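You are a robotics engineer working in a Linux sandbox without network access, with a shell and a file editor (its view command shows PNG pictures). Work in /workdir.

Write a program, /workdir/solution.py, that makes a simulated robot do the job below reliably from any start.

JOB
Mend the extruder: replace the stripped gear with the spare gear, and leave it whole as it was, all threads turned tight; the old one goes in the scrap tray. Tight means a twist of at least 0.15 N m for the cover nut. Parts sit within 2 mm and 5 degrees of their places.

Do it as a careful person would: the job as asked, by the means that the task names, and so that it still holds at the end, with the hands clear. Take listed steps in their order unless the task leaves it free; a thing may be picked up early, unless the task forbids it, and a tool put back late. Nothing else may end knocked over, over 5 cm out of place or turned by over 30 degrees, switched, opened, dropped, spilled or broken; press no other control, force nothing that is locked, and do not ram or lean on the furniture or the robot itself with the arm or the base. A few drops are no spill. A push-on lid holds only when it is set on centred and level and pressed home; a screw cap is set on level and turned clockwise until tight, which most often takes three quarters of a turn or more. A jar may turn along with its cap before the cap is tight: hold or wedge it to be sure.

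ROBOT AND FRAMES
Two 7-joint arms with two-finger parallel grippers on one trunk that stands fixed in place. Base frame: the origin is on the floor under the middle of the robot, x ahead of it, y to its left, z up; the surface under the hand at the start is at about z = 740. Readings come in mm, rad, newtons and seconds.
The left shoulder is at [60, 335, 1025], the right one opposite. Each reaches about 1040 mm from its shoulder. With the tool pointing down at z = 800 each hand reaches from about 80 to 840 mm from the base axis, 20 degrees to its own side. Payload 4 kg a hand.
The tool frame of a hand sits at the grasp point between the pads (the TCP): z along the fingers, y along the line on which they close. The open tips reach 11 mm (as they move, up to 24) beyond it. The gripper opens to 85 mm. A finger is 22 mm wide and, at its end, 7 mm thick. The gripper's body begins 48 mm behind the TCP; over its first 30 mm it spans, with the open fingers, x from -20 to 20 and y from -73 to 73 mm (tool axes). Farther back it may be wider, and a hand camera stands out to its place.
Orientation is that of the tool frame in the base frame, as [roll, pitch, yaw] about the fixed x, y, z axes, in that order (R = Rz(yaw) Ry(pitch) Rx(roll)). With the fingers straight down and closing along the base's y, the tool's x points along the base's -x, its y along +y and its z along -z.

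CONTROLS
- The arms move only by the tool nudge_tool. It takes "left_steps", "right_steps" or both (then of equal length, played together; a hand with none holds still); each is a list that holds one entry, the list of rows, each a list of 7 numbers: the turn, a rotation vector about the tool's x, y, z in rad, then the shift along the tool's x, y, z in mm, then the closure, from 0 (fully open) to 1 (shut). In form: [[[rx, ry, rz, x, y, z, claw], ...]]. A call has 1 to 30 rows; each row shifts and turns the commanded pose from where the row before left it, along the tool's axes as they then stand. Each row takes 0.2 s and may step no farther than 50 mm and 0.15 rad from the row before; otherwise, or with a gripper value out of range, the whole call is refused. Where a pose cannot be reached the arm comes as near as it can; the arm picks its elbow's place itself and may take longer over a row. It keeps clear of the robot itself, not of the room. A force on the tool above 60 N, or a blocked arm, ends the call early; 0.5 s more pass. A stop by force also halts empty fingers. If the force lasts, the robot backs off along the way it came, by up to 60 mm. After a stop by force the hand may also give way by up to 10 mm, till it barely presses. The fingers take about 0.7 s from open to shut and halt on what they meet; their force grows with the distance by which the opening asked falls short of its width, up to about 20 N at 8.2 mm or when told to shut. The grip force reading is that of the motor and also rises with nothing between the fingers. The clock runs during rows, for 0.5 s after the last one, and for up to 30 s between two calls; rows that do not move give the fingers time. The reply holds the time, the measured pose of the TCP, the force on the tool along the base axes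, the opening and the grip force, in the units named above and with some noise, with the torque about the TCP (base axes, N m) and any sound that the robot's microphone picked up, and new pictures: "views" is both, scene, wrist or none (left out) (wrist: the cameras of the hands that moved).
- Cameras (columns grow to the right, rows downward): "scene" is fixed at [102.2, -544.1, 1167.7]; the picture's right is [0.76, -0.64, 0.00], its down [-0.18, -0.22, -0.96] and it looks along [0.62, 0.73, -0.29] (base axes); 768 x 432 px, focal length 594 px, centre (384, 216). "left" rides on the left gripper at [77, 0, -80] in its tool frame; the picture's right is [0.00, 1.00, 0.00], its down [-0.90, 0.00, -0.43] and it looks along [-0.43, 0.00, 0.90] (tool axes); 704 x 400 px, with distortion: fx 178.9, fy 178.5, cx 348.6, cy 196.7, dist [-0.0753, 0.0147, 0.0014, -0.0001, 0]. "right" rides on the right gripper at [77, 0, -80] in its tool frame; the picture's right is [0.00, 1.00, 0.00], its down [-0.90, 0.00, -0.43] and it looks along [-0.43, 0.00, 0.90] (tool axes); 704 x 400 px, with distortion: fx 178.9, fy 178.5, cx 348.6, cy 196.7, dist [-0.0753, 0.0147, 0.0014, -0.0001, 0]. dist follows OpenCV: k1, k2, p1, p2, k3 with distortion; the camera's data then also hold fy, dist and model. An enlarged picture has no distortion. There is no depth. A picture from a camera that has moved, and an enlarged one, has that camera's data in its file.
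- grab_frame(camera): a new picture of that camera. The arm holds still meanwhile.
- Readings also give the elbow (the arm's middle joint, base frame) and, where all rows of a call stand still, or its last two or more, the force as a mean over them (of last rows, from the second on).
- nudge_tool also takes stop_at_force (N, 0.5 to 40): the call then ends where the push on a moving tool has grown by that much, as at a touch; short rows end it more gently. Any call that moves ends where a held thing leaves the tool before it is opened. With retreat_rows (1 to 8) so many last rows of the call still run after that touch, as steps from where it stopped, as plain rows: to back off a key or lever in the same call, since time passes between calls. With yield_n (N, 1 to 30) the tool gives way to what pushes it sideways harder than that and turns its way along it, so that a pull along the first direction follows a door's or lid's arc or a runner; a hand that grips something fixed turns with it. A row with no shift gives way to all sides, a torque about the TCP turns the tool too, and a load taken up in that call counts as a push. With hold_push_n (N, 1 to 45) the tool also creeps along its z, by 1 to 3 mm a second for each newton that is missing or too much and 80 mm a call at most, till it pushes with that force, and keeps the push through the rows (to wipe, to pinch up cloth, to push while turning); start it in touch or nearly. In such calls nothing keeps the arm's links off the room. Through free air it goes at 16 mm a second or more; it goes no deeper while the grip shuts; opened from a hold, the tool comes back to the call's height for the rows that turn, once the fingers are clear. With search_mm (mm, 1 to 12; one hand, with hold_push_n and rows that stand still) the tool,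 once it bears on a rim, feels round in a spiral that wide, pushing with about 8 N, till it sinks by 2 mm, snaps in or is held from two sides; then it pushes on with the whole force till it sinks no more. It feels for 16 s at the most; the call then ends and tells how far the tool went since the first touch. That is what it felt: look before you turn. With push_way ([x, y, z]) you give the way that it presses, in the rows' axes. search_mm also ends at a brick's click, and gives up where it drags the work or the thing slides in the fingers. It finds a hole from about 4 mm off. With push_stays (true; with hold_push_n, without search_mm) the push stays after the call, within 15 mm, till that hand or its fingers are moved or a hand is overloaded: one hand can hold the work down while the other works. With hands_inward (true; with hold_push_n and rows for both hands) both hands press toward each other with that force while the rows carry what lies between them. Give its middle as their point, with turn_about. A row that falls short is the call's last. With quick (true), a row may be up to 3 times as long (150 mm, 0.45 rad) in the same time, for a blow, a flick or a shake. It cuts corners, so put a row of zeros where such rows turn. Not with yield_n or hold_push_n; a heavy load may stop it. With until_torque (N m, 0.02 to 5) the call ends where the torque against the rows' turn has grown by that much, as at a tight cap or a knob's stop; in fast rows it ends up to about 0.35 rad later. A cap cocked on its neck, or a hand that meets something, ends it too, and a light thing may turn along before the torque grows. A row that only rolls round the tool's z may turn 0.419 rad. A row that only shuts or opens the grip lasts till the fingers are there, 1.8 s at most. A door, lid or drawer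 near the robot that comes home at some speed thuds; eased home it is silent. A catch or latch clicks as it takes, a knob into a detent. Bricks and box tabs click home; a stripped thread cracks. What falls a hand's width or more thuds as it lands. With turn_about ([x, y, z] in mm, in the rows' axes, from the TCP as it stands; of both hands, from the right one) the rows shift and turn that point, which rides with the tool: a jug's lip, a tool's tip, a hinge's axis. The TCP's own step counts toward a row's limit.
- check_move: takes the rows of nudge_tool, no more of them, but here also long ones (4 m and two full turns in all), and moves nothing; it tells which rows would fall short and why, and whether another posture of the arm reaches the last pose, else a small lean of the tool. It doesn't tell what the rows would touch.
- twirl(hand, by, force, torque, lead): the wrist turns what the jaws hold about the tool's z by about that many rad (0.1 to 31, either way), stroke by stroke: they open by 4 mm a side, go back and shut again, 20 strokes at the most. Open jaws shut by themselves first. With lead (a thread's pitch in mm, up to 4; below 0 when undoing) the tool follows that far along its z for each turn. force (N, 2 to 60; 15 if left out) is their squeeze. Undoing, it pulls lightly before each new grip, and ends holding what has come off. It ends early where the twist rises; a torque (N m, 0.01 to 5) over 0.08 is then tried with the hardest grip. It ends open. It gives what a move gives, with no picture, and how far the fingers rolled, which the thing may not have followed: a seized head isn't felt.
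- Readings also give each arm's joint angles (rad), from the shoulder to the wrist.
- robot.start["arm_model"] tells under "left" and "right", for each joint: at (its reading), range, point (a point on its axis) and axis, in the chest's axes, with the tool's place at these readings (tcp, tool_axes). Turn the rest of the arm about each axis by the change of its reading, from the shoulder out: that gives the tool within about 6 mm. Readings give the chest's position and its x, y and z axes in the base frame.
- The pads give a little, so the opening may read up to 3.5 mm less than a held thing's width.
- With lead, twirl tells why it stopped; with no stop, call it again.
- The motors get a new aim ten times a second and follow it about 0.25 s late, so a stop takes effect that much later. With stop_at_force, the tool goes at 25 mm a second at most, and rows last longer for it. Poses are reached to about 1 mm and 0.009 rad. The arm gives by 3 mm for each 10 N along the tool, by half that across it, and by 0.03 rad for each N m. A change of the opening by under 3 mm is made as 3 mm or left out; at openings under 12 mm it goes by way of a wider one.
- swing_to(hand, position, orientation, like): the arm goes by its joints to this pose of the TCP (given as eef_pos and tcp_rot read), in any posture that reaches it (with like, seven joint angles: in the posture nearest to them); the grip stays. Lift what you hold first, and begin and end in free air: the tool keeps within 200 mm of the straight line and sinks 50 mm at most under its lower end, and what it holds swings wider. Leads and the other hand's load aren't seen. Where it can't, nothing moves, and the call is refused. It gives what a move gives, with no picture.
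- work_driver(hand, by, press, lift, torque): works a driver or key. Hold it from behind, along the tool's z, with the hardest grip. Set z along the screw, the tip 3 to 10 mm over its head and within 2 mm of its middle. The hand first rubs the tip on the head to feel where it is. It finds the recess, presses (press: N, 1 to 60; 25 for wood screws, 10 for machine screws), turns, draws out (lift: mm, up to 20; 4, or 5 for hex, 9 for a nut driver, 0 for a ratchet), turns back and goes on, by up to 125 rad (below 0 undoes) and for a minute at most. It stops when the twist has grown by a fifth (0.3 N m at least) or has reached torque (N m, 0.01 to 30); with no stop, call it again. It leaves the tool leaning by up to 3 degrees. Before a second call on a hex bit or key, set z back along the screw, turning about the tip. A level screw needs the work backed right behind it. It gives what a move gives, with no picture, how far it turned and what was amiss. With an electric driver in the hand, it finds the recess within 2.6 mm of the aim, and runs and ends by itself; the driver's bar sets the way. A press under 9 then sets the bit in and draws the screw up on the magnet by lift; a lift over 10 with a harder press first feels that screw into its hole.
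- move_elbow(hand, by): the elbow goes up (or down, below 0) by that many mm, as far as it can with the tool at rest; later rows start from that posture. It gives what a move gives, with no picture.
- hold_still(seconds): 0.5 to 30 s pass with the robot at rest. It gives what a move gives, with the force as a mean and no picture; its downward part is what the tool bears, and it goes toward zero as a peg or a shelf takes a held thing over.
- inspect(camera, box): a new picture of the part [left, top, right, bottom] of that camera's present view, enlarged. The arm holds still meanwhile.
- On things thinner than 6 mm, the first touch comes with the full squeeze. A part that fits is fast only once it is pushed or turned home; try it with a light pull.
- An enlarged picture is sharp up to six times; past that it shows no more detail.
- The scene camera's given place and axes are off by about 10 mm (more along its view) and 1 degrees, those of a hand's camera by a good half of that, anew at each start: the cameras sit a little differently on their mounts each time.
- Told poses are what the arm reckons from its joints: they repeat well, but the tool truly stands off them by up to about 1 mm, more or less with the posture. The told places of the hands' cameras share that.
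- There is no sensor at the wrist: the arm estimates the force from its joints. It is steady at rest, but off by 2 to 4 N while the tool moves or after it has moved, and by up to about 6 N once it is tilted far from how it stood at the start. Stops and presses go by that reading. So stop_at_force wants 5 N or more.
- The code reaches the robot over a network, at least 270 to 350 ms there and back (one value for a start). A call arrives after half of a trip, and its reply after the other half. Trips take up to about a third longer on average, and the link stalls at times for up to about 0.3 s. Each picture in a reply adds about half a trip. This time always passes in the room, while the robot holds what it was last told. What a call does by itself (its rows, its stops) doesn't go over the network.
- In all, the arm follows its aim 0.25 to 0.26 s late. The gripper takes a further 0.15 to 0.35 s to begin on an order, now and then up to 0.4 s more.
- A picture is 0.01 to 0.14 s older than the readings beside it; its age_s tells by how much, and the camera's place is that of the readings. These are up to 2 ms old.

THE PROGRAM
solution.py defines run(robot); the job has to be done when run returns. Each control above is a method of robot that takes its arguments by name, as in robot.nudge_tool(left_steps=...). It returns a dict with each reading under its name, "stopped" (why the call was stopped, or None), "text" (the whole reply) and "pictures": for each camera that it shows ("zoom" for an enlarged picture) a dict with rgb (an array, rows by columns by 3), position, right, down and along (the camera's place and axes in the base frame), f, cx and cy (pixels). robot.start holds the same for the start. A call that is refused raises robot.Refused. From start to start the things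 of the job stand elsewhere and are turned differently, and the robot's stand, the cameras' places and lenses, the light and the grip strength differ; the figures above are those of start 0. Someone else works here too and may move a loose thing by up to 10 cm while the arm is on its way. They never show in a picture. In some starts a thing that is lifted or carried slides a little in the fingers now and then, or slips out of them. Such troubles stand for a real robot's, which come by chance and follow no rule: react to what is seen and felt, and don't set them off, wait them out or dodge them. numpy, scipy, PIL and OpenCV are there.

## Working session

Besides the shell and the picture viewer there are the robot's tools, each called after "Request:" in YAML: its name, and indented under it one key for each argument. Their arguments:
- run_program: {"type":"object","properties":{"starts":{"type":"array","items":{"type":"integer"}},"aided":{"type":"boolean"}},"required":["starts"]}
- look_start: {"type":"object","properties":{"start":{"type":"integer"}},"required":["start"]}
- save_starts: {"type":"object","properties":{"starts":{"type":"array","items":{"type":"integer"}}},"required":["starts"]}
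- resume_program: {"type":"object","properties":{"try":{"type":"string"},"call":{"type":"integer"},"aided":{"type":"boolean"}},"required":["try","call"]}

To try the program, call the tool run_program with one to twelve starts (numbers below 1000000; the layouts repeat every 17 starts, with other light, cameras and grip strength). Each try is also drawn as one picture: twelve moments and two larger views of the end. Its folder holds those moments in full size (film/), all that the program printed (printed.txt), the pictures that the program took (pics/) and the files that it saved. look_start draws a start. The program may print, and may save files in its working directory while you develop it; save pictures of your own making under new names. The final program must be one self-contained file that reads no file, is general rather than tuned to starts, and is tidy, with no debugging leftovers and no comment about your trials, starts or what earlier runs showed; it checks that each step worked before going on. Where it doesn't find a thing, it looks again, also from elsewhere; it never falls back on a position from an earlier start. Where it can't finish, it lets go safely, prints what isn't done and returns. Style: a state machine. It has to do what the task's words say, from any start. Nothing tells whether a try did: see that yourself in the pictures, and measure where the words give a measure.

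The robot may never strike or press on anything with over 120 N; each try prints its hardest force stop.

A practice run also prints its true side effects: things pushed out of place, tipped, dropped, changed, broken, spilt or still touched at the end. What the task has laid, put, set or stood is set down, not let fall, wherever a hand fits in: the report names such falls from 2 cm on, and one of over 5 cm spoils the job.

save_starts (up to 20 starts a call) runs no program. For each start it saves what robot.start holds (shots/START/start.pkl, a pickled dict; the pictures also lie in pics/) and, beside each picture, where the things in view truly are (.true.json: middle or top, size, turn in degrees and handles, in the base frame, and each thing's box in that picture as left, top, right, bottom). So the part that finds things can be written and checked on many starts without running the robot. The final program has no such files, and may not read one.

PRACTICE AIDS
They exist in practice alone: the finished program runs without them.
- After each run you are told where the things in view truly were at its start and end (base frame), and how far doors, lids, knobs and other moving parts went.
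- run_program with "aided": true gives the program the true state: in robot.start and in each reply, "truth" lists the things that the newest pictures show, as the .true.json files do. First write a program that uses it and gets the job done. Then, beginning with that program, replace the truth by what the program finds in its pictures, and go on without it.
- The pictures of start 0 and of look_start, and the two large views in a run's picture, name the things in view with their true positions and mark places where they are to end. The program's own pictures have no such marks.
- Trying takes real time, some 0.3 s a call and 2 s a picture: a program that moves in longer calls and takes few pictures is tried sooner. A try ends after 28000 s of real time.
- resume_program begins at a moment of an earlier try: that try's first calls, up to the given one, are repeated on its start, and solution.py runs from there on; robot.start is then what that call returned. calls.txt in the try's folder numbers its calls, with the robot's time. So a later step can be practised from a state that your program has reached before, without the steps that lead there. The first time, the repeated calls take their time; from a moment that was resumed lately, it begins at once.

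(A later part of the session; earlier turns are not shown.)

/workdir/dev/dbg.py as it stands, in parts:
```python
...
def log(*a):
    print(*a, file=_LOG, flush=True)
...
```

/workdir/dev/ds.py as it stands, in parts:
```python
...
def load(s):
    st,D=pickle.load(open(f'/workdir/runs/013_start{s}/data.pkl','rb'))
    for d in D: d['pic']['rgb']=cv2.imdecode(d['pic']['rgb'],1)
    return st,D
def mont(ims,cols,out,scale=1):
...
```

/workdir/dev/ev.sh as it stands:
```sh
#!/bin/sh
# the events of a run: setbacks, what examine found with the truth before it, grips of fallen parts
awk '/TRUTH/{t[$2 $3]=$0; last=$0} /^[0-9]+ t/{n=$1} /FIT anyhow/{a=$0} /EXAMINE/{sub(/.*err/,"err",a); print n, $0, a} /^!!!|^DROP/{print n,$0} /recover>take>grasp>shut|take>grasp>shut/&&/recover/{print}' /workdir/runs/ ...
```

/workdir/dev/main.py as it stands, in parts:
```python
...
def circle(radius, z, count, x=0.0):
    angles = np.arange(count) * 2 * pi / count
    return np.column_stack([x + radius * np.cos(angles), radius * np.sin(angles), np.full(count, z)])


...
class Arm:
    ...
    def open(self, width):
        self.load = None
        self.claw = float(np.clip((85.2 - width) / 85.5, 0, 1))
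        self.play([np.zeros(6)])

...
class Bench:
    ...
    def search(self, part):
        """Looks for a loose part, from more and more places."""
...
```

Request:
run_program:
  starts: [40,41,42,43,44,45,46,47,48,49,50,51]

```text
start 40: the program ran to its end; ended at 1278 s after 384 calls; force stops 0; side effects: none; picture: runs/037_start40/film.png
truly, at the start (base frame, mm): spare gear middle [623.0, -120.0, 759.0], turned 135.0 degrees; extruder cover middle [631.0, -26.0, 825.0], turned -90.0 degrees; cover nut middle [631.0, 19.0, 837.0], turned -90.0 degrees; cover nut middle [631.0, -71.0, 837.0], turned -90.0 degrees; stripped gear middle [631.0, -36.0, 808.0], turned -84.0 degrees; scrap tray top [658.0, 100.0, 744.0], turned 162.0 degrees; blue motor driver middle [657.0, -324.0, 759.0], turned -90.0 degrees; gold motor driver middle [657.0, -369.0, 759.0], turned -90.0 degrees; wireless module middle [605.0, -414.0, 754.0], turned -90.0 degrees; blue motor driver middle [657.0, -414.0, 759.0], turned -90.0 degrees; scrap tray middle [658.0, 100.0, 749.0], turned -18.0 degrees; blue motor driver middle [657.0, -459.0, 759.0], turned -90.0 degrees
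truly, at the end (base frame, mm): spare gear middle [631.0, -36.0, 808.0], turned -168.0 degrees; extruder cover middle [632.0, -26.0, 825.0], turned -90.0 degrees; cover nut middle [631.0, 19.0, 837.0], turned -124.0 degrees; cover nut middle [631.0, -71.0, 837.0], turned -97.0 degrees; stripped gear middle [657.0, 99.0, 763.0], turned -109.0 degrees; scrap tray top [658.0, 100.0, 744.0], turned 162.0 degrees; wireless module middle [605.0, -414.0, 754.0], turned -90.0 degrees; blue motor driver middle [657.0, -324.0, 759.0], turned -90.0 degrees; gold motor driver middle [657.0, -369.0, 759.0], turned -90.0 degrees; blue motor driver middle [657.0, -414.0, 759.0], turned -90.0 degrees; blue motor driver middle [657.0, -459.0, 759.0], turned -90.0 degrees; scrap tray middle [658.0, 100.0, 749.0], turned -18.0 degrees
lift_cover: the cover slipped out of the fingers
screw_on: the fingers did not close on the cover nut
The extruder is mended.
clock 1277.8 calls 384 pics 80 cpu 41

start 41: the program ran to its end; ended at 1279 s after 385 calls; force stops 0; side effects: none; picture: runs/037_start41/film.png
truly, at the start (base frame, mm): spare gear middle [399.0, 96.0, 759.0], turned -85.0 degrees; extruder cover middle [581.0, 73.0, 825.0], turned -90.0 degrees; cover nut middle [581.0, 118.0, 837.0], turned -90.0 degrees; cover nut middle [581.0, 28.0, 837.0], turned -90.0 degrees; stripped gear middle [581.0, 63.0, 808.0], turned -84.0 degrees; scrap tray top [581.0, 289.0, 744.0], turned 90.0 degrees; scrap tray middle [581.0, 289.0, 749.0], turned -90.0 degrees; yellow fuse middle [555.0, -224.0, 756.0], turned -90.0 degrees; red fuse middle [555.0, -269.0, 756.0], turned -90.0 degrees; blue motor driver middle [607.0, -224.0, 759.0], turned -90.0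 degrees; extruder leaflet middle [815.0, 202.0, 873.0], turned -94.0 degrees
truly, at the end (base frame, mm): spare gear middle [581.0, 63.0, 808.0], turned -60.0 degrees; extruder cover middle [581.0, 74.0, 825.0], turned -90.0 degrees; cover nut middle [581.0, 118.0, 837.0], turned 53.0 degrees; cover nut middle [581.0, 29.0, 837.0], turned -123.0 degrees; stripped gear middle [580.0, 289.0, 763.0], turned -108.0 degrees; scrap tray top [581.0, 288.0, 744.0], turned 90.0 degrees; red fuse middle [555.0, -269.0, 756.0], turned -90.0 degrees; wireless module middle [555.0, -314.0, 754.0], turned -90.0 degrees; yellow fuse middle [555.0, -224.0, 756.0], turned -90.0 degrees; scrap tray middle [581.0, 288.0, 749.0], turned -90.0 degrees; blue motor driver middle [607.0, -314.0, 759.0], turned -90.0 degrees; gold motor driver middle [607.0, -269.0, 759.0], turned -90.0 degrees; blue motor driver middle [607.0, -359.0, 759.0], turned -90.0 degrees; blue motor driver middle [607.0, -224.0, 759.0], turned -90.0 degrees
screw_on: the cover nut is not where it was
The extruder is mended.
clock 1279.0 calls 385 pics 80 cpu 34

start 42: the program ran to its end; ended at 1236 s after 365 calls; force stops 0; side effects: none; picture: runs/037_start42/film.png
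truly, at the start (base frame, mm): spare gear middle [707.0, 11.0, 759.0], turned -39.0 degrees; extruder cover middle [631.0, -26.0, 825.0], turned -90.0 degrees; cover nut middle [631.0, 19.0, 837.0], turned -90.0 degrees; cover nut middle [631.0, -71.0, 837.0], turned -90.0 degrees; stripped gear middle [631.0, -36.0, 808.0], turned -84.0 degrees; scrap tray top [649.0, 112.0, 744.0], turned 92.0 degrees; scrap tray middle [649.0, 112.0, 749.0], turned -88.0 degrees; extruder leaflet middle [866.0, 49.0, 873.0], turned -94.0 degrees; yellow fuse middle [605.0, -324.0, 756.0], turned -90.0 degrees
truly, at the end (base frame, mm): spare gear middle [631.0, -37.0, 808.0], turned -12.0 degrees; extruder cover middle [632.0, -27.0, 825.0], turned -90.0 degrees; cover nut middle [631.0, 19.0, 837.0], turned -124.0 degrees; cover nut middle [631.0, -71.0, 837.0], turned -131.0 degrees; stripped gear middle [648.0, 114.0, 763.0], turned -105.0 degrees; scrap tray top [649.0, 112.0, 744.0], turned 92.0 degrees; yellow fuse middle [605.0, -324.0, 756.0], turned -90.0 degrees; red fuse middle [605.0, -369.0, 756.0], turned -90.0 degrees; wireless module middle [605.0, -414.0, 754.0], turned -90.0 degrees; blue motor driver middle [657.0, -324.0, 759.0], turned -90.0 degrees; gold motor driver middle [657.0, -369.0, 759.0], turned -90.0 degrees; blue motor driver middle [657.0, -414.0, 759.0], turned -90.0 degrees; blue motor driver middle [657.0, -459.0, 759.0], turned -90.0 degrees; scrap tray middle [649.0, 112.0, 749.0], turned -88.0 degrees
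unscrew: the cover nut slipped out of the fingers
The extruder is mended.
clock 1236.3 calls 365 pics 73 cpu 32

start 43: the program ran to its end; ended at 1243 s after 348 calls; force stops 0; side effects: none; picture: runs/037_start43/film.png
truly, at the start (base frame, mm): spare gear middle [687.0, -120.0, 759.0], turned -24.0 degrees; extruder cover middle [631.0, -26.0, 825.0], turned -90.0 degrees; cover nut middle [631.0, 19.0, 837.0], turned -90.0 degrees; cover nut middle [631.0, -71.0, 837.0], turned -90.0 degrees; stripped gear middle [631.0, -36.0, 808.0], turned -84.0 degrees; scrap tray top [631.0, 189.0, 744.0], turned 90.0 degrees; blue motor driver middle [657.0, -324.0, 759.0], turned -90.0 degrees; gold motor driver middle [657.0, -369.0, 759.0], turned -90.0 degrees; wireless module middle [605.0, -414.0, 754.0], turned -90.0 degrees; blue motor driver middle [657.0, -414.0, 759.0], turned -90.0 degrees; blue motor driver middle [657.0, -459.0, 759.0], turned -90.0 degrees; scrap tray middle [631.0, 189.0, 749.0], turned -90.0 degrees
truly, at the end (base frame, mm): spare gear middle [631.0, -36.0, 808.0], turned -24.0 degrees; extruder cover middle [631.0, -26.0, 825.0], turned -90.0 degrees; cover nut middle [631.0, 19.0, 837.0], turned -115.0 degrees; cover nut middle [631.0, -71.0, 837.0], turned -116.0 degrees; stripped gear middle [630.0, 188.0, 763.0], turned -108.0 degrees; scrap tray top [631.0, 189.0, 744.0], turned 90.0 degrees; wireless module middle [605.0, -414.0, 754.0], turned -90.0 degrees; blue motor driver middle [657.0, -324.0, 759.0], turned -90.0 degrees; gold motor driver middle [657.0, -369.0, 759.0], turned -90.0 degrees; scrap tray middle [631.0, 189.0, 749.0], turned -90.0 degrees; blue motor driver middle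 [657.0, -414.0, 759.0], turned -90.0 degrees; blue motor driver middle [657.0, -459.0, 759.0], turned -90.0 degrees
The extruder is mended.
clock 1242.4 calls 348 pics 69 cpu 27

start 44: the program ran to its end; ended at 1307 s after 383 calls; force stops 0; side effects: none; picture: runs/037_start44/film.png
truly, at the start (base frame, mm): spare gear middle [523.0, 113.0, 759.0], turned 5.0 degrees; extruder cover middle [681.0, 24.0, 825.0], turned -90.0 degrees; cover nut middle [681.0, 69.0, 837.0], turned -90.0 degrees; cover nut middle [681.0, -21.0, 837.0], turned -90.0 degrees; stripped gear middle [681.0, 14.0, 808.0], turned -84.0 degrees; scrap tray top [634.0, 153.0, 744.0], turned 18.0 degrees; scrap tray middle [634.0, 153.0, 749.0], turned -162.0 degrees; yellow fuse middle [655.0, -274.0, 756.0], turned -90.0 degrees; red fuse middle [655.0, -319.0, 756.0], turned -90.0 degrees; blue motor driver middle [707.0, -274.0, 759.0], turned -90.0 degrees; wireless module middle [655.0, -364.0, 754.0], turned -90.0 degrees; gold motor driver middle [707.0, -319.0, 759.0], turned -90.0 degrees
truly, at the end (base frame, mm): spare gear middle [681.0, 14.0, 808.0], turned 35.0 degrees; extruder cover middle [681.0, 24.0, 825.0], turned -90.0 degrees; cover nut middle [681.0, 69.0, 837.0], turned 54.0 degrees; cover nut middle [681.0, -21.0, 837.0], turned -123.0 degrees; stripped gear middle [634.0, 153.0, 763.0], turned -105.0 degrees; scrap tray top [634.0, 153.0, 744.0], turned 18.0 degrees; red fuse middle [655.0, -319.0, 756.0], turned -90.0 degrees; yellow fuse middle [655.0, -274.0, 756.0], turned -90.0 degrees; wireless module middle [655.0, -364.0, 754.0], turned -90.0 degrees; scrap tray middle [634.0, 153.0, 749.0], turned -162.0 degrees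; gold motor driver middle [707.0, -319.0, 759.0], turned -90.0 degrees; blue motor driver middle [707.0, -274.0, 759.0], turned -90.0 degrees; blue motor driver middle [707.0, -364.0, 759.0], turned -90.0 degrees; blue motor driver middle [707.0, -409.0, 759.0], turned -90.0 degrees
fit_cover: the cover slipped out of the fingers
The extruder is mended.
clock 1306.7 calls 383 pics 79 cpu 38

start 45: the program ran to its end; ended at 1373 s after 457 calls; force stops 0; side effects: none; picture: runs/037_start45/film.png
truly, at the start (base frame, mm): spare gear middle [505.0, 56.0, 759.0], turned -10.0 degrees; extruder cover middle [631.0, 24.0, 825.0], turned -90.0 degrees; cover nut middle [631.0, 69.0, 837.0], turned -90.0 degrees; cover nut middle [631.0, -21.0, 837.0], turned -90.0 degrees; stripped gear middle [631.0, 14.0, 808.0], turned -84.0 degrees; scrap tray top [631.0, 239.0, 744.0], turned 90.0 degrees; scrap tray middle [631.0, 239.0, 749.0], turned -90.0 degrees; yellow fuse middle [605.0, -274.0, 756.0], turned -90.0 degrees; red fuse middle [605.0, -319.0, 756.0], turned -90.0 degrees; blue motor driver middle [657.0, -274.0, 759.0], turned -90.0 degrees; wireless module middle [605.0, -364.0, 754.0], turned -90.0 degrees; gold motor driver middle [657.0, -319.0, 759.0], turned -90.0 degrees
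truly, at the end (base frame, mm): spare gear middle [631.0, 14.0, 808.0], turned 0.0 degrees; extruder cover middle [632.0, 24.0, 825.0], turned -90.0 degrees; cover nut middle [631.0, 69.0, 837.0], turned 89.0 degrees; cover nut middle [631.0, -21.0, 837.0], turned -130.0 degrees; stripped gear middle [630.0, 238.0, 763.0], turned -108.0 degrees; scrap tray top [631.0, 239.0, 744.0], turned 90.0 degrees; red fuse middle [605.0, -319.0, 756.0], turned -90.0 degrees; yellow fuse middle [605.0, -274.0, 756.0], turned -90.0 degrees; wireless module middle [605.0, -364.0, 754.0], turned -90.0 degrees; scrap tray middle [631.0, 239.0, 749.0], turned -90.0 degrees; gold motor driver middle [657.0, -319.0, 759.0], turned -90.0 degrees; blue motor driver middle [657.0, -274.0, 759.0], turned -90.0 degrees; blue motor driver middle [657.0, -364.0, 759.0], turned -90.0 degrees; blue motor driver middle [657.0, -409.0, 759.0], turned -90.0 degrees
unscrew: the cover nut slipped out of the fingers
lift_cover: the cover slipped out of the fingers
The extruder is mended.
clock 1373.2 calls 457 pics 91 cpu 51

start 46: the program ran to its end; ended at 1268 s after 351 calls; force stops 0; side effects: none; picture: runs/037_start46/film.png
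truly, at the start (base frame, mm): spare gear middle [551.0, -32.0, 759.0], turned -99.0 degrees; extruder cover middle [681.0, -76.0, 825.0], turned -90.0 degrees; cover nut middle [681.0, -31.0, 837.0], turned -90.0 degrees; cover nut middle [681.0, -121.0, 837.0], turned -90.0 degrees; stripped gear middle [681.0, -86.0, 808.0], turned -84.0 degrees; scrap tray top [681.0, 139.0, 744.0], turned 90.0 degrees; yellow fuse middle [655.0, -374.0, 756.0], turned -90.0 degrees; red fuse middle [655.0, -419.0, 756.0], turned -90.0 degrees; blue motor driver middle [707.0, -374.0, 759.0], turned -90.0 degrees; scrap tray middle [681.0, 139.0, 749.0], turned -90.0 degrees; wireless module middle [655.0, -464.0, 754.0], turned -90.0 degrees; gold motor driver middle [707.0, -419.0, 759.0], turned -90.0 degrees
truly, at the end (base frame, mm): spare gear middle [681.0, -87.0, 808.0], turned -108.0 degrees; extruder cover middle [681.0, -76.0, 825.0], turned -90.0 degrees; cover nut middle [681.0, -31.0, 837.0], turned -119.0 degrees; cover nut middle [681.0, -121.0, 837.0], turned -119.0 degrees; stripped gear middle [680.0, 138.0, 763.0], turned -156.0 degrees; scrap tray top [681.0, 139.0, 744.0], turned 90.0 degrees; yellow fuse middle [655.0, -374.0, 756.0], turned -90.0 degrees; red fuse middle [655.0, -419.0, 756.0], turned -90.0 degrees; wireless module middle [655.0, -464.0, 754.0], turned -90.0 degrees; blue motor driver middle [707.0, -374.0, 759.0], turned -90.0 degrees; gold motor driver middle [707.0, -419.0, 759.0], turned -90.0 degrees; scrap tray middle [681.0, 139.0, 749.0], turned -90.0 degrees; blue motor driver middle [707.0, -464.0, 759.0], turned -90.0 degrees
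The extruder is mended.
clock 1267.7 calls 351 pics 70 cpu 28

start 47: the program ran to its end; ended at 1304 s after 388 calls; force stops 0; side effects: none; picture: runs/037_start47/film.png
truly, at the start (base frame, mm): spare gear middle [492.0, -105.0, 759.0], turned -142.0 degrees; extruder cover middle [681.0, -26.0, 825.0], turned -90.0 degrees; cover nut middle [681.0, 19.0, 837.0], turned -90.0 degrees; cover nut middle [681.0, -71.0, 837.0], turned -90.0 degrees; stripped gear middle [681.0, -36.0, 808.0], turned -84.0 degrees; scrap tray top [725.0, 101.0, 744.0], turned -126.0 degrees; yellow fuse middle [655.0, -324.0, 756.0], turned -90.0 degrees
truly, at the end (base frame, mm): spare gear middle [681.0, -37.0, 808.0], turned -156.0 degrees; extruder cover middle [681.0, -26.0, 825.0], turned -90.0 degrees; cover nut middle [681.0, 19.0, 837.0], turned 61.0 degrees; cover nut middle [681.0, -71.0, 837.0], turned -116.0 degrees; stripped gear middle [725.0, 102.0, 763.0], turned -89.0 degrees; scrap tray top [725.0, 101.0, 744.0], turned -126.0 degrees; yellow fuse middle [655.0, -324.0, 756.0], turned -90.0 degrees; red fuse middle [655.0, -369.0, 756.0], turned -90.0 degrees; wireless module middle [655.0, -414.0, 754.0], turned -90.0 degrees; blue motor driver middle [707.0, -324.0, 759.0], turned -90.0 degrees; gold motor driver middle [707.0, -369.0, 759.0], turned -90.0 degrees; blue motor driver middle [707.0, -414.0, 759.0], turned -90.0 degrees; blue motor driver middle [707.0, -459.0, 759.0], turned -90.0 degrees
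fit_gear: the spare gear is not where it was
The extruder is mended.
clock 1303.6 calls 388 pics 80 cpu 36

start 48: the program ran to its end; ended at 1280 s after 379 calls; force stops 0; side effects: none; picture: runs/037_start48/film.png
truly, at the start (base frame, mm): spare gear middle [470.0, -69.0, 759.0], turned 162.0 degrees; extruder cover middle [631.0, 24.0, 825.0], turned -90.0 degrees; cover nut middle [631.0, 69.0, 837.0], turned -90.0 degrees; cover nut middle [631.0, -21.0, 837.0], turned -90.0 degrees; stripped gear middle [631.0, 14.0, 808.0], turned -84.0 degrees; scrap tray top [631.0, 239.0, 744.0], turned 90.0 degrees; yellow fuse middle [605.0, -274.0, 756.0], turned -90.0 degrees; red fuse middle [605.0, -319.0, 756.0], turned -90.0 degrees; blue motor driver middle [657.0, -274.0, 759.0], turned -90.0 degrees; gold motor driver middle [657.0, -319.0, 759.0], turned -90.0 degrees; wireless module middle [605.0, -364.0, 754.0], turned -90.0 degrees; scrap tray middle [631.0, 239.0, 749.0], turned -90.0 degrees; blue motor driver middle [657.0, -364.0, 759.0], turned -90.0 degrees
truly, at the end (base frame, mm): spare gear middle [631.0, 14.0, 808.0], turned -168.0 degrees; extruder cover middle [631.0, 23.0, 825.0], turned -90.0 degrees; cover nut middle [631.0, 69.0, 837.0], turned 55.0 degrees; cover nut middle [631.0, -21.0, 837.0], turned -123.0 degrees; stripped gear middle [630.0, 239.0, 763.0], turned -108.0 degrees; scrap tray top [631.0, 239.0, 744.0], turned 90.0 degrees; red fuse middle [605.0, -319.0, 756.0], turned -90.0 degrees; yellow fuse middle [605.0, -274.0, 756.0], turned -90.0 degrees; wireless module middle [605.0, -364.0, 754.0], turned -90.0 degrees; scrap tray middle [631.0, 239.0, 749.0], turned -90.0 degrees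; gold motor driver middle [657.0, -319.0, 759.0], turned -90.0 degrees; blue motor driver middle [657.0, -274.0, 759.0], turned -90.0 degrees; blue motor driver middle [657.0, -364.0, 759.0], turned -90.0 degrees; blue motor driver middle [657.0, -409.0, 759.0], turned -90.0 degrees
lift_cover: the cover slipped out of the fingers
The extruder is mended.
clock 1279.4 calls 379 pics 78 cpu 29

start 49: the program ran to its end; ended at 1243 s after 349 calls; force stops 0; side effects: none; picture: runs/037_start49/film.png
truly, at the start (base frame, mm): spare gear middle [698.0, -148.0, 759.0], turned -94.0 degrees; extruder cover middle [631.0, -27.0, 825.0], turned -90.0 degrees; cover nut middle [631.0, 18.0, 837.0], turned -90.0 degrees; cover nut middle [631.0, -72.0, 837.0], turned -90.0 degrees; stripped gear middle [631.0, -37.0, 808.0], turned -84.0 degrees; scrap tray top [631.0, 189.0, 744.0], turned 90.0 degrees; scrap tray middle [631.0, 189.0, 749.0], turned -90.0 degrees; yellow fuse middle [605.0, -324.0, 756.0], turned -90.0 degrees; red fuse middle [605.0, -369.0, 756.0], turned -90.0 degrees; blue motor driver middle [657.0, -324.0, 759.0], turned -90.0 degrees; wireless module middle [605.0, -414.0, 754.0], turned -90.0 degrees
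truly, at the end (base frame, mm): spare gear middle [631.0, -37.0, 808.0], turned -108.0 degrees; extruder cover middle [631.0, -27.0, 825.0], turned -90.0 degrees; cover nut middle [631.0, 19.0, 837.0], turned -118.0 degrees; cover nut middle [631.0, -71.0, 837.0], turned -117.0 degrees; stripped gear middle [630.0, 188.0, 763.0], turned -108.0 degrees; scrap tray top [631.0, 188.0, 744.0], turned 90.0 degrees; yellow fuse middle [605.0, -324.0, 756.0], turned -90.0 degrees; red fuse middle [605.0, -369.0, 756.0], turned -90.0 degrees; wireless module middle [605.0, -414.0, 754.0], turned -90.0 degrees; blue motor driver middle [657.0, -324.0, 759.0], turned -90.0 degrees; gold motor driver middle [657.0, -369.0, 759.0], turned -90.0 degrees; scrap tray middle [631.0, 188.0, 749.0], turned -90.0 degrees; blue motor driver middle [657.0, -414.0, 759.0], turned -90.0 degrees; blue motor driver middle [657.0, -459.0, 759.0], turned -90.0 degrees
The extruder is mended.
clock 1243.3 calls 349 pics 69 cpu 27

start 50: the program ran to its end; ended at 1295 s after 397 calls; force stops 0; side effects: none; picture: runs/037_start50/film.png
truly, at the start (base frame, mm): spare gear middle [392.0, -243.0, 759.0], turned -178.0 degrees; extruder cover middle [581.0, -76.0, 825.0], turned -90.0 degrees; cover nut middle [581.0, -31.0, 837.0], turned -90.0 degrees; cover nut middle [581.0, -121.0, 837.0], turned -90.0 degrees; stripped gear middle [581.0, -86.0, 808.0], turned -84.0 degrees; scrap tray top [581.0, 139.0, 744.0], turned 90.0 degrees; yellow fuse middle [555.0, -374.0, 756.0], turned -90.0 degrees; blue motor driver middle [607.0, -374.0, 759.0], turned -90.0 degrees; red fuse middle [555.0, -419.0, 756.0], turned -90.0 degrees; gold motor driver middle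 [607.0, -419.0, 759.0], turned -90.0 degrees; wireless module middle [555.0, -464.0, 754.0], turned -90.0 degrees; blue motor driver middle [607.0, -464.0, 759.0], turned -90.0 degrees; scrap tray middle [581.0, 139.0, 749.0], turned -90.0 degrees; blue motor driver middle [607.0, -509.0, 759.0], turned -90.0 degrees
truly, at the end (base frame, mm): spare gear middle [581.0, -86.0, 808.0], turned -180.0 degrees; extruder cover middle [581.0, -76.0, 825.0], turned -90.0 degrees; cover nut middle [581.0, -31.0, 837.0], turned -111.0 degrees; cover nut middle [581.0, -121.0, 837.0], turned -120.0 degrees; stripped gear middle [581.0, 138.0, 763.0], turned -108.0 degrees; scrap tray top [581.0, 139.0, 744.0], turned 90.0 degrees; yellow fuse middle [555.0, -374.0, 756.0], turned -90.0 degrees; red fuse middle [555.0, -419.0, 756.0], turned -90.0 degrees; blue motor driver middle [607.0, -374.0, 759.0], turned -90.0 degrees; wireless module middle [555.0, -464.0, 754.0], turned -90.0 degrees; gold motor driver middle [607.0, -419.0, 759.0], turned -90.0 degrees; scrap tray middle [581.0, 139.0, 749.0], turned -90.0 degrees; blue motor driver middle [607.0, -464.0, 759.0], turned -90.0 degrees; blue motor driver middle [607.0, -509.0, 759.0], turned -90.0 degrees
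screw_on: the fingers did not close on the cover nut
The extruder is mended.
clock 1295.2 calls 397 pics 81 cpu 35

start 51: the program ran to its end; ended at 1251 s after 359 calls; force stops 0; side effects: none; picture: runs/037_start51/film.png
truly, at the start (base frame, mm): spare gear middle [706.0, -97.0, 759.0], turned -147.0 degrees; extruder cover middle [631.0, 24.0, 825.0], turned -90.0 degrees; cover nut middle [631.0, 69.0, 837.0], turned -90.0 degrees; cover nut middle [631.0, -21.0, 837.0], turned -90.0 degrees; stripped gear middle [631.0, 14.0, 808.0], turned -84.0 degrees; scrap tray top [594.0, 160.0, 744.0], turned -10.0 degrees; scrap tray middle [594.0, 160.0, 749.0], turned 170.0 degrees; yellow fuse middle [605.0, -274.0, 756.0], turned -90.0 degrees; red fuse middle [605.0, -319.0, 756.0], turned -90.0 degrees; blue motor driver middle [657.0, -274.0, 759.0], turned -90.0 degrees; gold motor driver middle [657.0, -319.0, 759.0], turned -90.0 degrees; wireless module middle [605.0, -364.0, 754.0], turned -90.0 degrees; blue motor driver middle [657.0, -364.0, 759.0], turned -90.0 degrees
truly, at the end (base frame, mm): spare gear middle [631.0, 14.0, 808.0], turned -144.0 degrees; extruder cover middle [632.0, 24.0, 825.0], turned -90.0 degrees; cover nut middle [631.0, 69.0, 837.0], turned 53.0 degrees; cover nut middle [631.0, -21.0, 837.0], turned -125.0 degrees; stripped gear middle [594.0, 160.0, 763.0], turned -100.0 degrees; scrap tray top [594.0, 160.0, 744.0], turned -10.0 degrees; red fuse middle [605.0, -319.0, 756.0], turned -90.0 degrees; yellow fuse middle [605.0, -274.0, 756.0], turned -90.0 degrees; wireless module middle [605.0, -364.0, 754.0], turned -90.0 degrees; scrap tray middle [594.0, 160.0, 749.0], turned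 170.0 degrees; gold motor driver middle [657.0, -319.0, 759.0], turned -90.0 degrees; blue motor driver middle [657.0, -274.0, 759.0], turned -90.0 degrees; blue motor driver middle [657.0, -364.0, 759.0], turned -90.0 degrees; blue motor driver middle [657.0, -409.0, 759.0], turned -90.0 degrees
The extruder is mended.
clock 1251.3 calls 359 pics 70 cpu 27
```

```bash
cd /workdir/dev; for s in 40 41 42 44 45 47 48 50; do echo == $s; grep -B1 '^!!!' ../runs/037_start$s/log.txt | grep -v '^--' | sed 's/; the commanded.*//' | cut -c1-190; ./ev.sh 037_start$s | grep EXAMINE | cut -c1-80; done; for s in 40 45 50; do grep -h NUT ../runs/037_start$s/log.txt | tr '\n' ';' | sed 's/   NUT height//g; s/ribs //g'; echo; done; grep -h "FIT steady" ../runs/037_*/log.txt | awk '{n=$4" "$5; sub(/ q.*/,"",n); for(i=1;i<=NF;i++) if($i~/^q0/) q=substr($i,2); a[n]=a[n]" "q} END{for(k in a) print k":"a[k]}' | cut -c1-420
```

```text
== 40
136 t599 r lift_cover>park>carry>travel>move  [458.7, -28.9, 883.7] y-1.57 F [-2.5, -0.2, -2.8] Tz 0.09 w 0.0 18.2 stopped in row 5 (right hand): the held thing left the tool
!!! SETBACK the cover slipped out of the fingers
238 t754 r screw_on>put_home>take>grasp>open  [521.1, -152.2, 765.3] y-0.52 F [-0.6, -0.8, 1.2] Tz -0.06 w 38.0 0.1  
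!!! SETBACK the fingers did not close on the cover nut
252 EXAMINE cover nut True [ 577.5 -142.5 749.1] y-1.3 l1.0 up 1.00 254 FIT anyh
== 41
   302 FIT measure cover nut q0.00 [483.4 182.1 749.1] y29.9 l0.0 moved [-0.1 -0.7 -0. ] 
!!! SETBACK the cover nut is not where it was
316 EXAMINE cover nut True [393.1 197.3 749.5] y3.4 l1.1 up 1.00 318 FIT anyhow 
== 42
75 t309 r unscrew>twirl_off>park>carry>travel>move  [537.7, -150.3, 885.8] y-0.52 F [-0.9, -0.5, -0.9] Tz 0.12 w 0.0 28.9 stopped in row 7 (right hand): the held thing left the tool
!!! SETBACK the cover nut slipped out of the fingers
88 EXAMINE cover nut True [ 519.4 -124.5 749.7] y-1.6 l1.4 up 1.00 90 FIT anyhow
== 44
219 t728 l fit_cover>put_home>take>lift>rise>move  [516.4, -28.0, 884.7] y1.58 F [0.6, -1.8, 0.9] Tz -0.08 w 0.0 27.0 stopped in row 4 (left hand): the held thing left the tool
!!! SETBACK the cover slipped out of the fingers
== 45
112 t560 l unscrew>twirl_off>park>carry>travel>move  [519.0, 156.8, 886.7] y0.53 F [0.6, -0.2, -0.3] Tz -0.07 w 0.0 27.2 stopped in row 5 (left hand): the held thing left the tool
!!! SETBACK the cover nut slipped out of the fingers
221 t720 l lift_cover>park>set_down>feel {'stop_at_force': 6} [486.0, -75.1, 777.0] y1.57 F [0.1, 0.4, 0.2] Tz -0.21 w 0.0 18.7 stopped in row 1 (left hand): the held thing left the tool
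!!! SETBACK the cover slipped out of the fingers
125 EXAMINE cover nut True [514. 118.6 745.8] y-178.3 l2.4 up -1.00 127 FIT anyh
161 EXAMINE cover nut True [385.4 145.3 750.9] y60.7 l89.4 up 0.01 163 FIT anyho
197 EXAMINE cover nut True [356.5 260.4 749.3] y2.9 l1.3 up 1.00 199 FIT anyhow 
== 47
   186 FIT measure spare gear q0.02 [ 491.4 -104.4  759.6] y2.2 l0.0 moved [-0.2  0.3  0. ] 
!!! SETBACK the spare gear is not where it was
200 EXAMINE spare gear True [412.3 -90.1 759.9] y-80.1 l0.3 up 1.00 202 FIT anyh
== 48
136 t598 l lift_cover>take>lift>feel {'stop_at_force': 14} [631.5, 23.7, 871.6] y1.57 F [-1.5, 1.1, -1.2] Tz 0.21 w 0.0 24.6 stopped in row 9 (left hand): the held thing left the tool
!!! SETBACK the cover slipped out of the fingers
== 50
242 t759 r screw_on>put_home>take>grasp>open  [492.2, -197.4, 766.1] y-0.53 F [1.0, -0.3, -0.1] Tz -0.04 w 38.0 0.0  
!!! SETBACK the fingers did not close on the cover nut
256 EXAMINE cover nut True [ 439.7 -272.1 749.7] y-141.2 l1.3 up 1.00 258 FIT an
 4.8 -0.6; 2.0 -10.7; 0.3 -1.0; 0.0 -1.4; -0.3 -1.1; -0.2 -6.3; -0.2 -7.2; 4.8 1.1; 1.7 -3.7; 0.1 14.0; 0.2 0.3; -0.5 1.2; -0.3 -2.1; -0.5 -3.5;
 4.0 1.9; 2.0 1.7; 0.3 1.1; -0.3 0.7; -0.4 1.4; -0.1 -7.1; -0.4 -9.0; -0.5 -9.2; 4.2 12.0; 2.8 -5.9; 0.6 -6.6; -0.1 12.1; -0.2 12.2; 0.3 3.3; 0.0 0.8; 0.2 -0.8;
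 4.9 -6.2; 2.4 -13.3; 0.3 4.9; -0.2 -3.4; -0.7 -3.5; -0.5 0.7; -0.6 0.9; 4.9 -0.1; 1.7 2.1; 0.1 1.7; -0.4 1.2; -0.3 2.7; -0.2 9.5; -0.2 9.4; -0.3 8.3;
spare gear: 0.69 0.73 0.72 0.76 0.77 0.72 0.75 0.74 0.76 0.73 0.77 0.77
cover: 0.84 0.73 0.75 0.78 0.79 0.82 0.83 0.76 0.74 0.80 0.79 0.81 0.87 0.78 0.80 0.75 0.78 0.79 0.83 0.75 0.81 0.67 0.83
stripped gear: 0.53 0.58 0.59 0.57 0.63 0.50 0.57 0.37 0.61 0.58 0.59 0.55
cover nut: 0.69 0.66 0.67 0.63 0.60 0.61 0.61 0.64 0.58 0.55 0.60 0.61 0.62 0.63 0.59 0.59 0.58 0.59 0.60 0.61 0.61 0.66 0.56 0.60 0.63 0.60 0.72 0.57 0.63 0.61 0.65 0.68 0.70 0.71 0.58 0.55 0.59 0.57 0.58 0.53 0.57 0.54 0.57 0.66 0.57 0.69
```

```bash
cd /workdir/dev; python - <<'EOF'
import pickle, numpy as np, cv2, re
from ds import mont
ims=[]
for s in (45,41,50,44):
    D=pickle.load(open(f'../runs/037_start{s}/dbg.pkl','rb'))
    b=np.unpackbits(D['bare'])[:380*520].reshape(380,520)
    im=np.dstack([b*200]*3).astype(np.uint8); im[...,0]=np.maximum(im[...,0],(D['backdrop']>0)*120)
    for l in open(f'../runs/037_start{s}/log.txt'):
        if 'set_down>release>open' in l or 'left the tool' in l:
            p=[float(x) for x in re.search(r'\[([^\]]+)\] y',l)[1].split(',')]
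            cv2.circle(im,(int((p[1]+520)/2),int((p[0]-220)/2)),5,(255,0,0) if 'left the' in l else (0,0,255),-1)
    im=np.ascontiguousarray(im[::-1,::-1]); cv2.putText(im,str(s),(5,22),0,.7,(0,255,0),2); ims.append(im)
mont(ims,2,'m.png',1.1)
EOF
```

```text
(no output)
```

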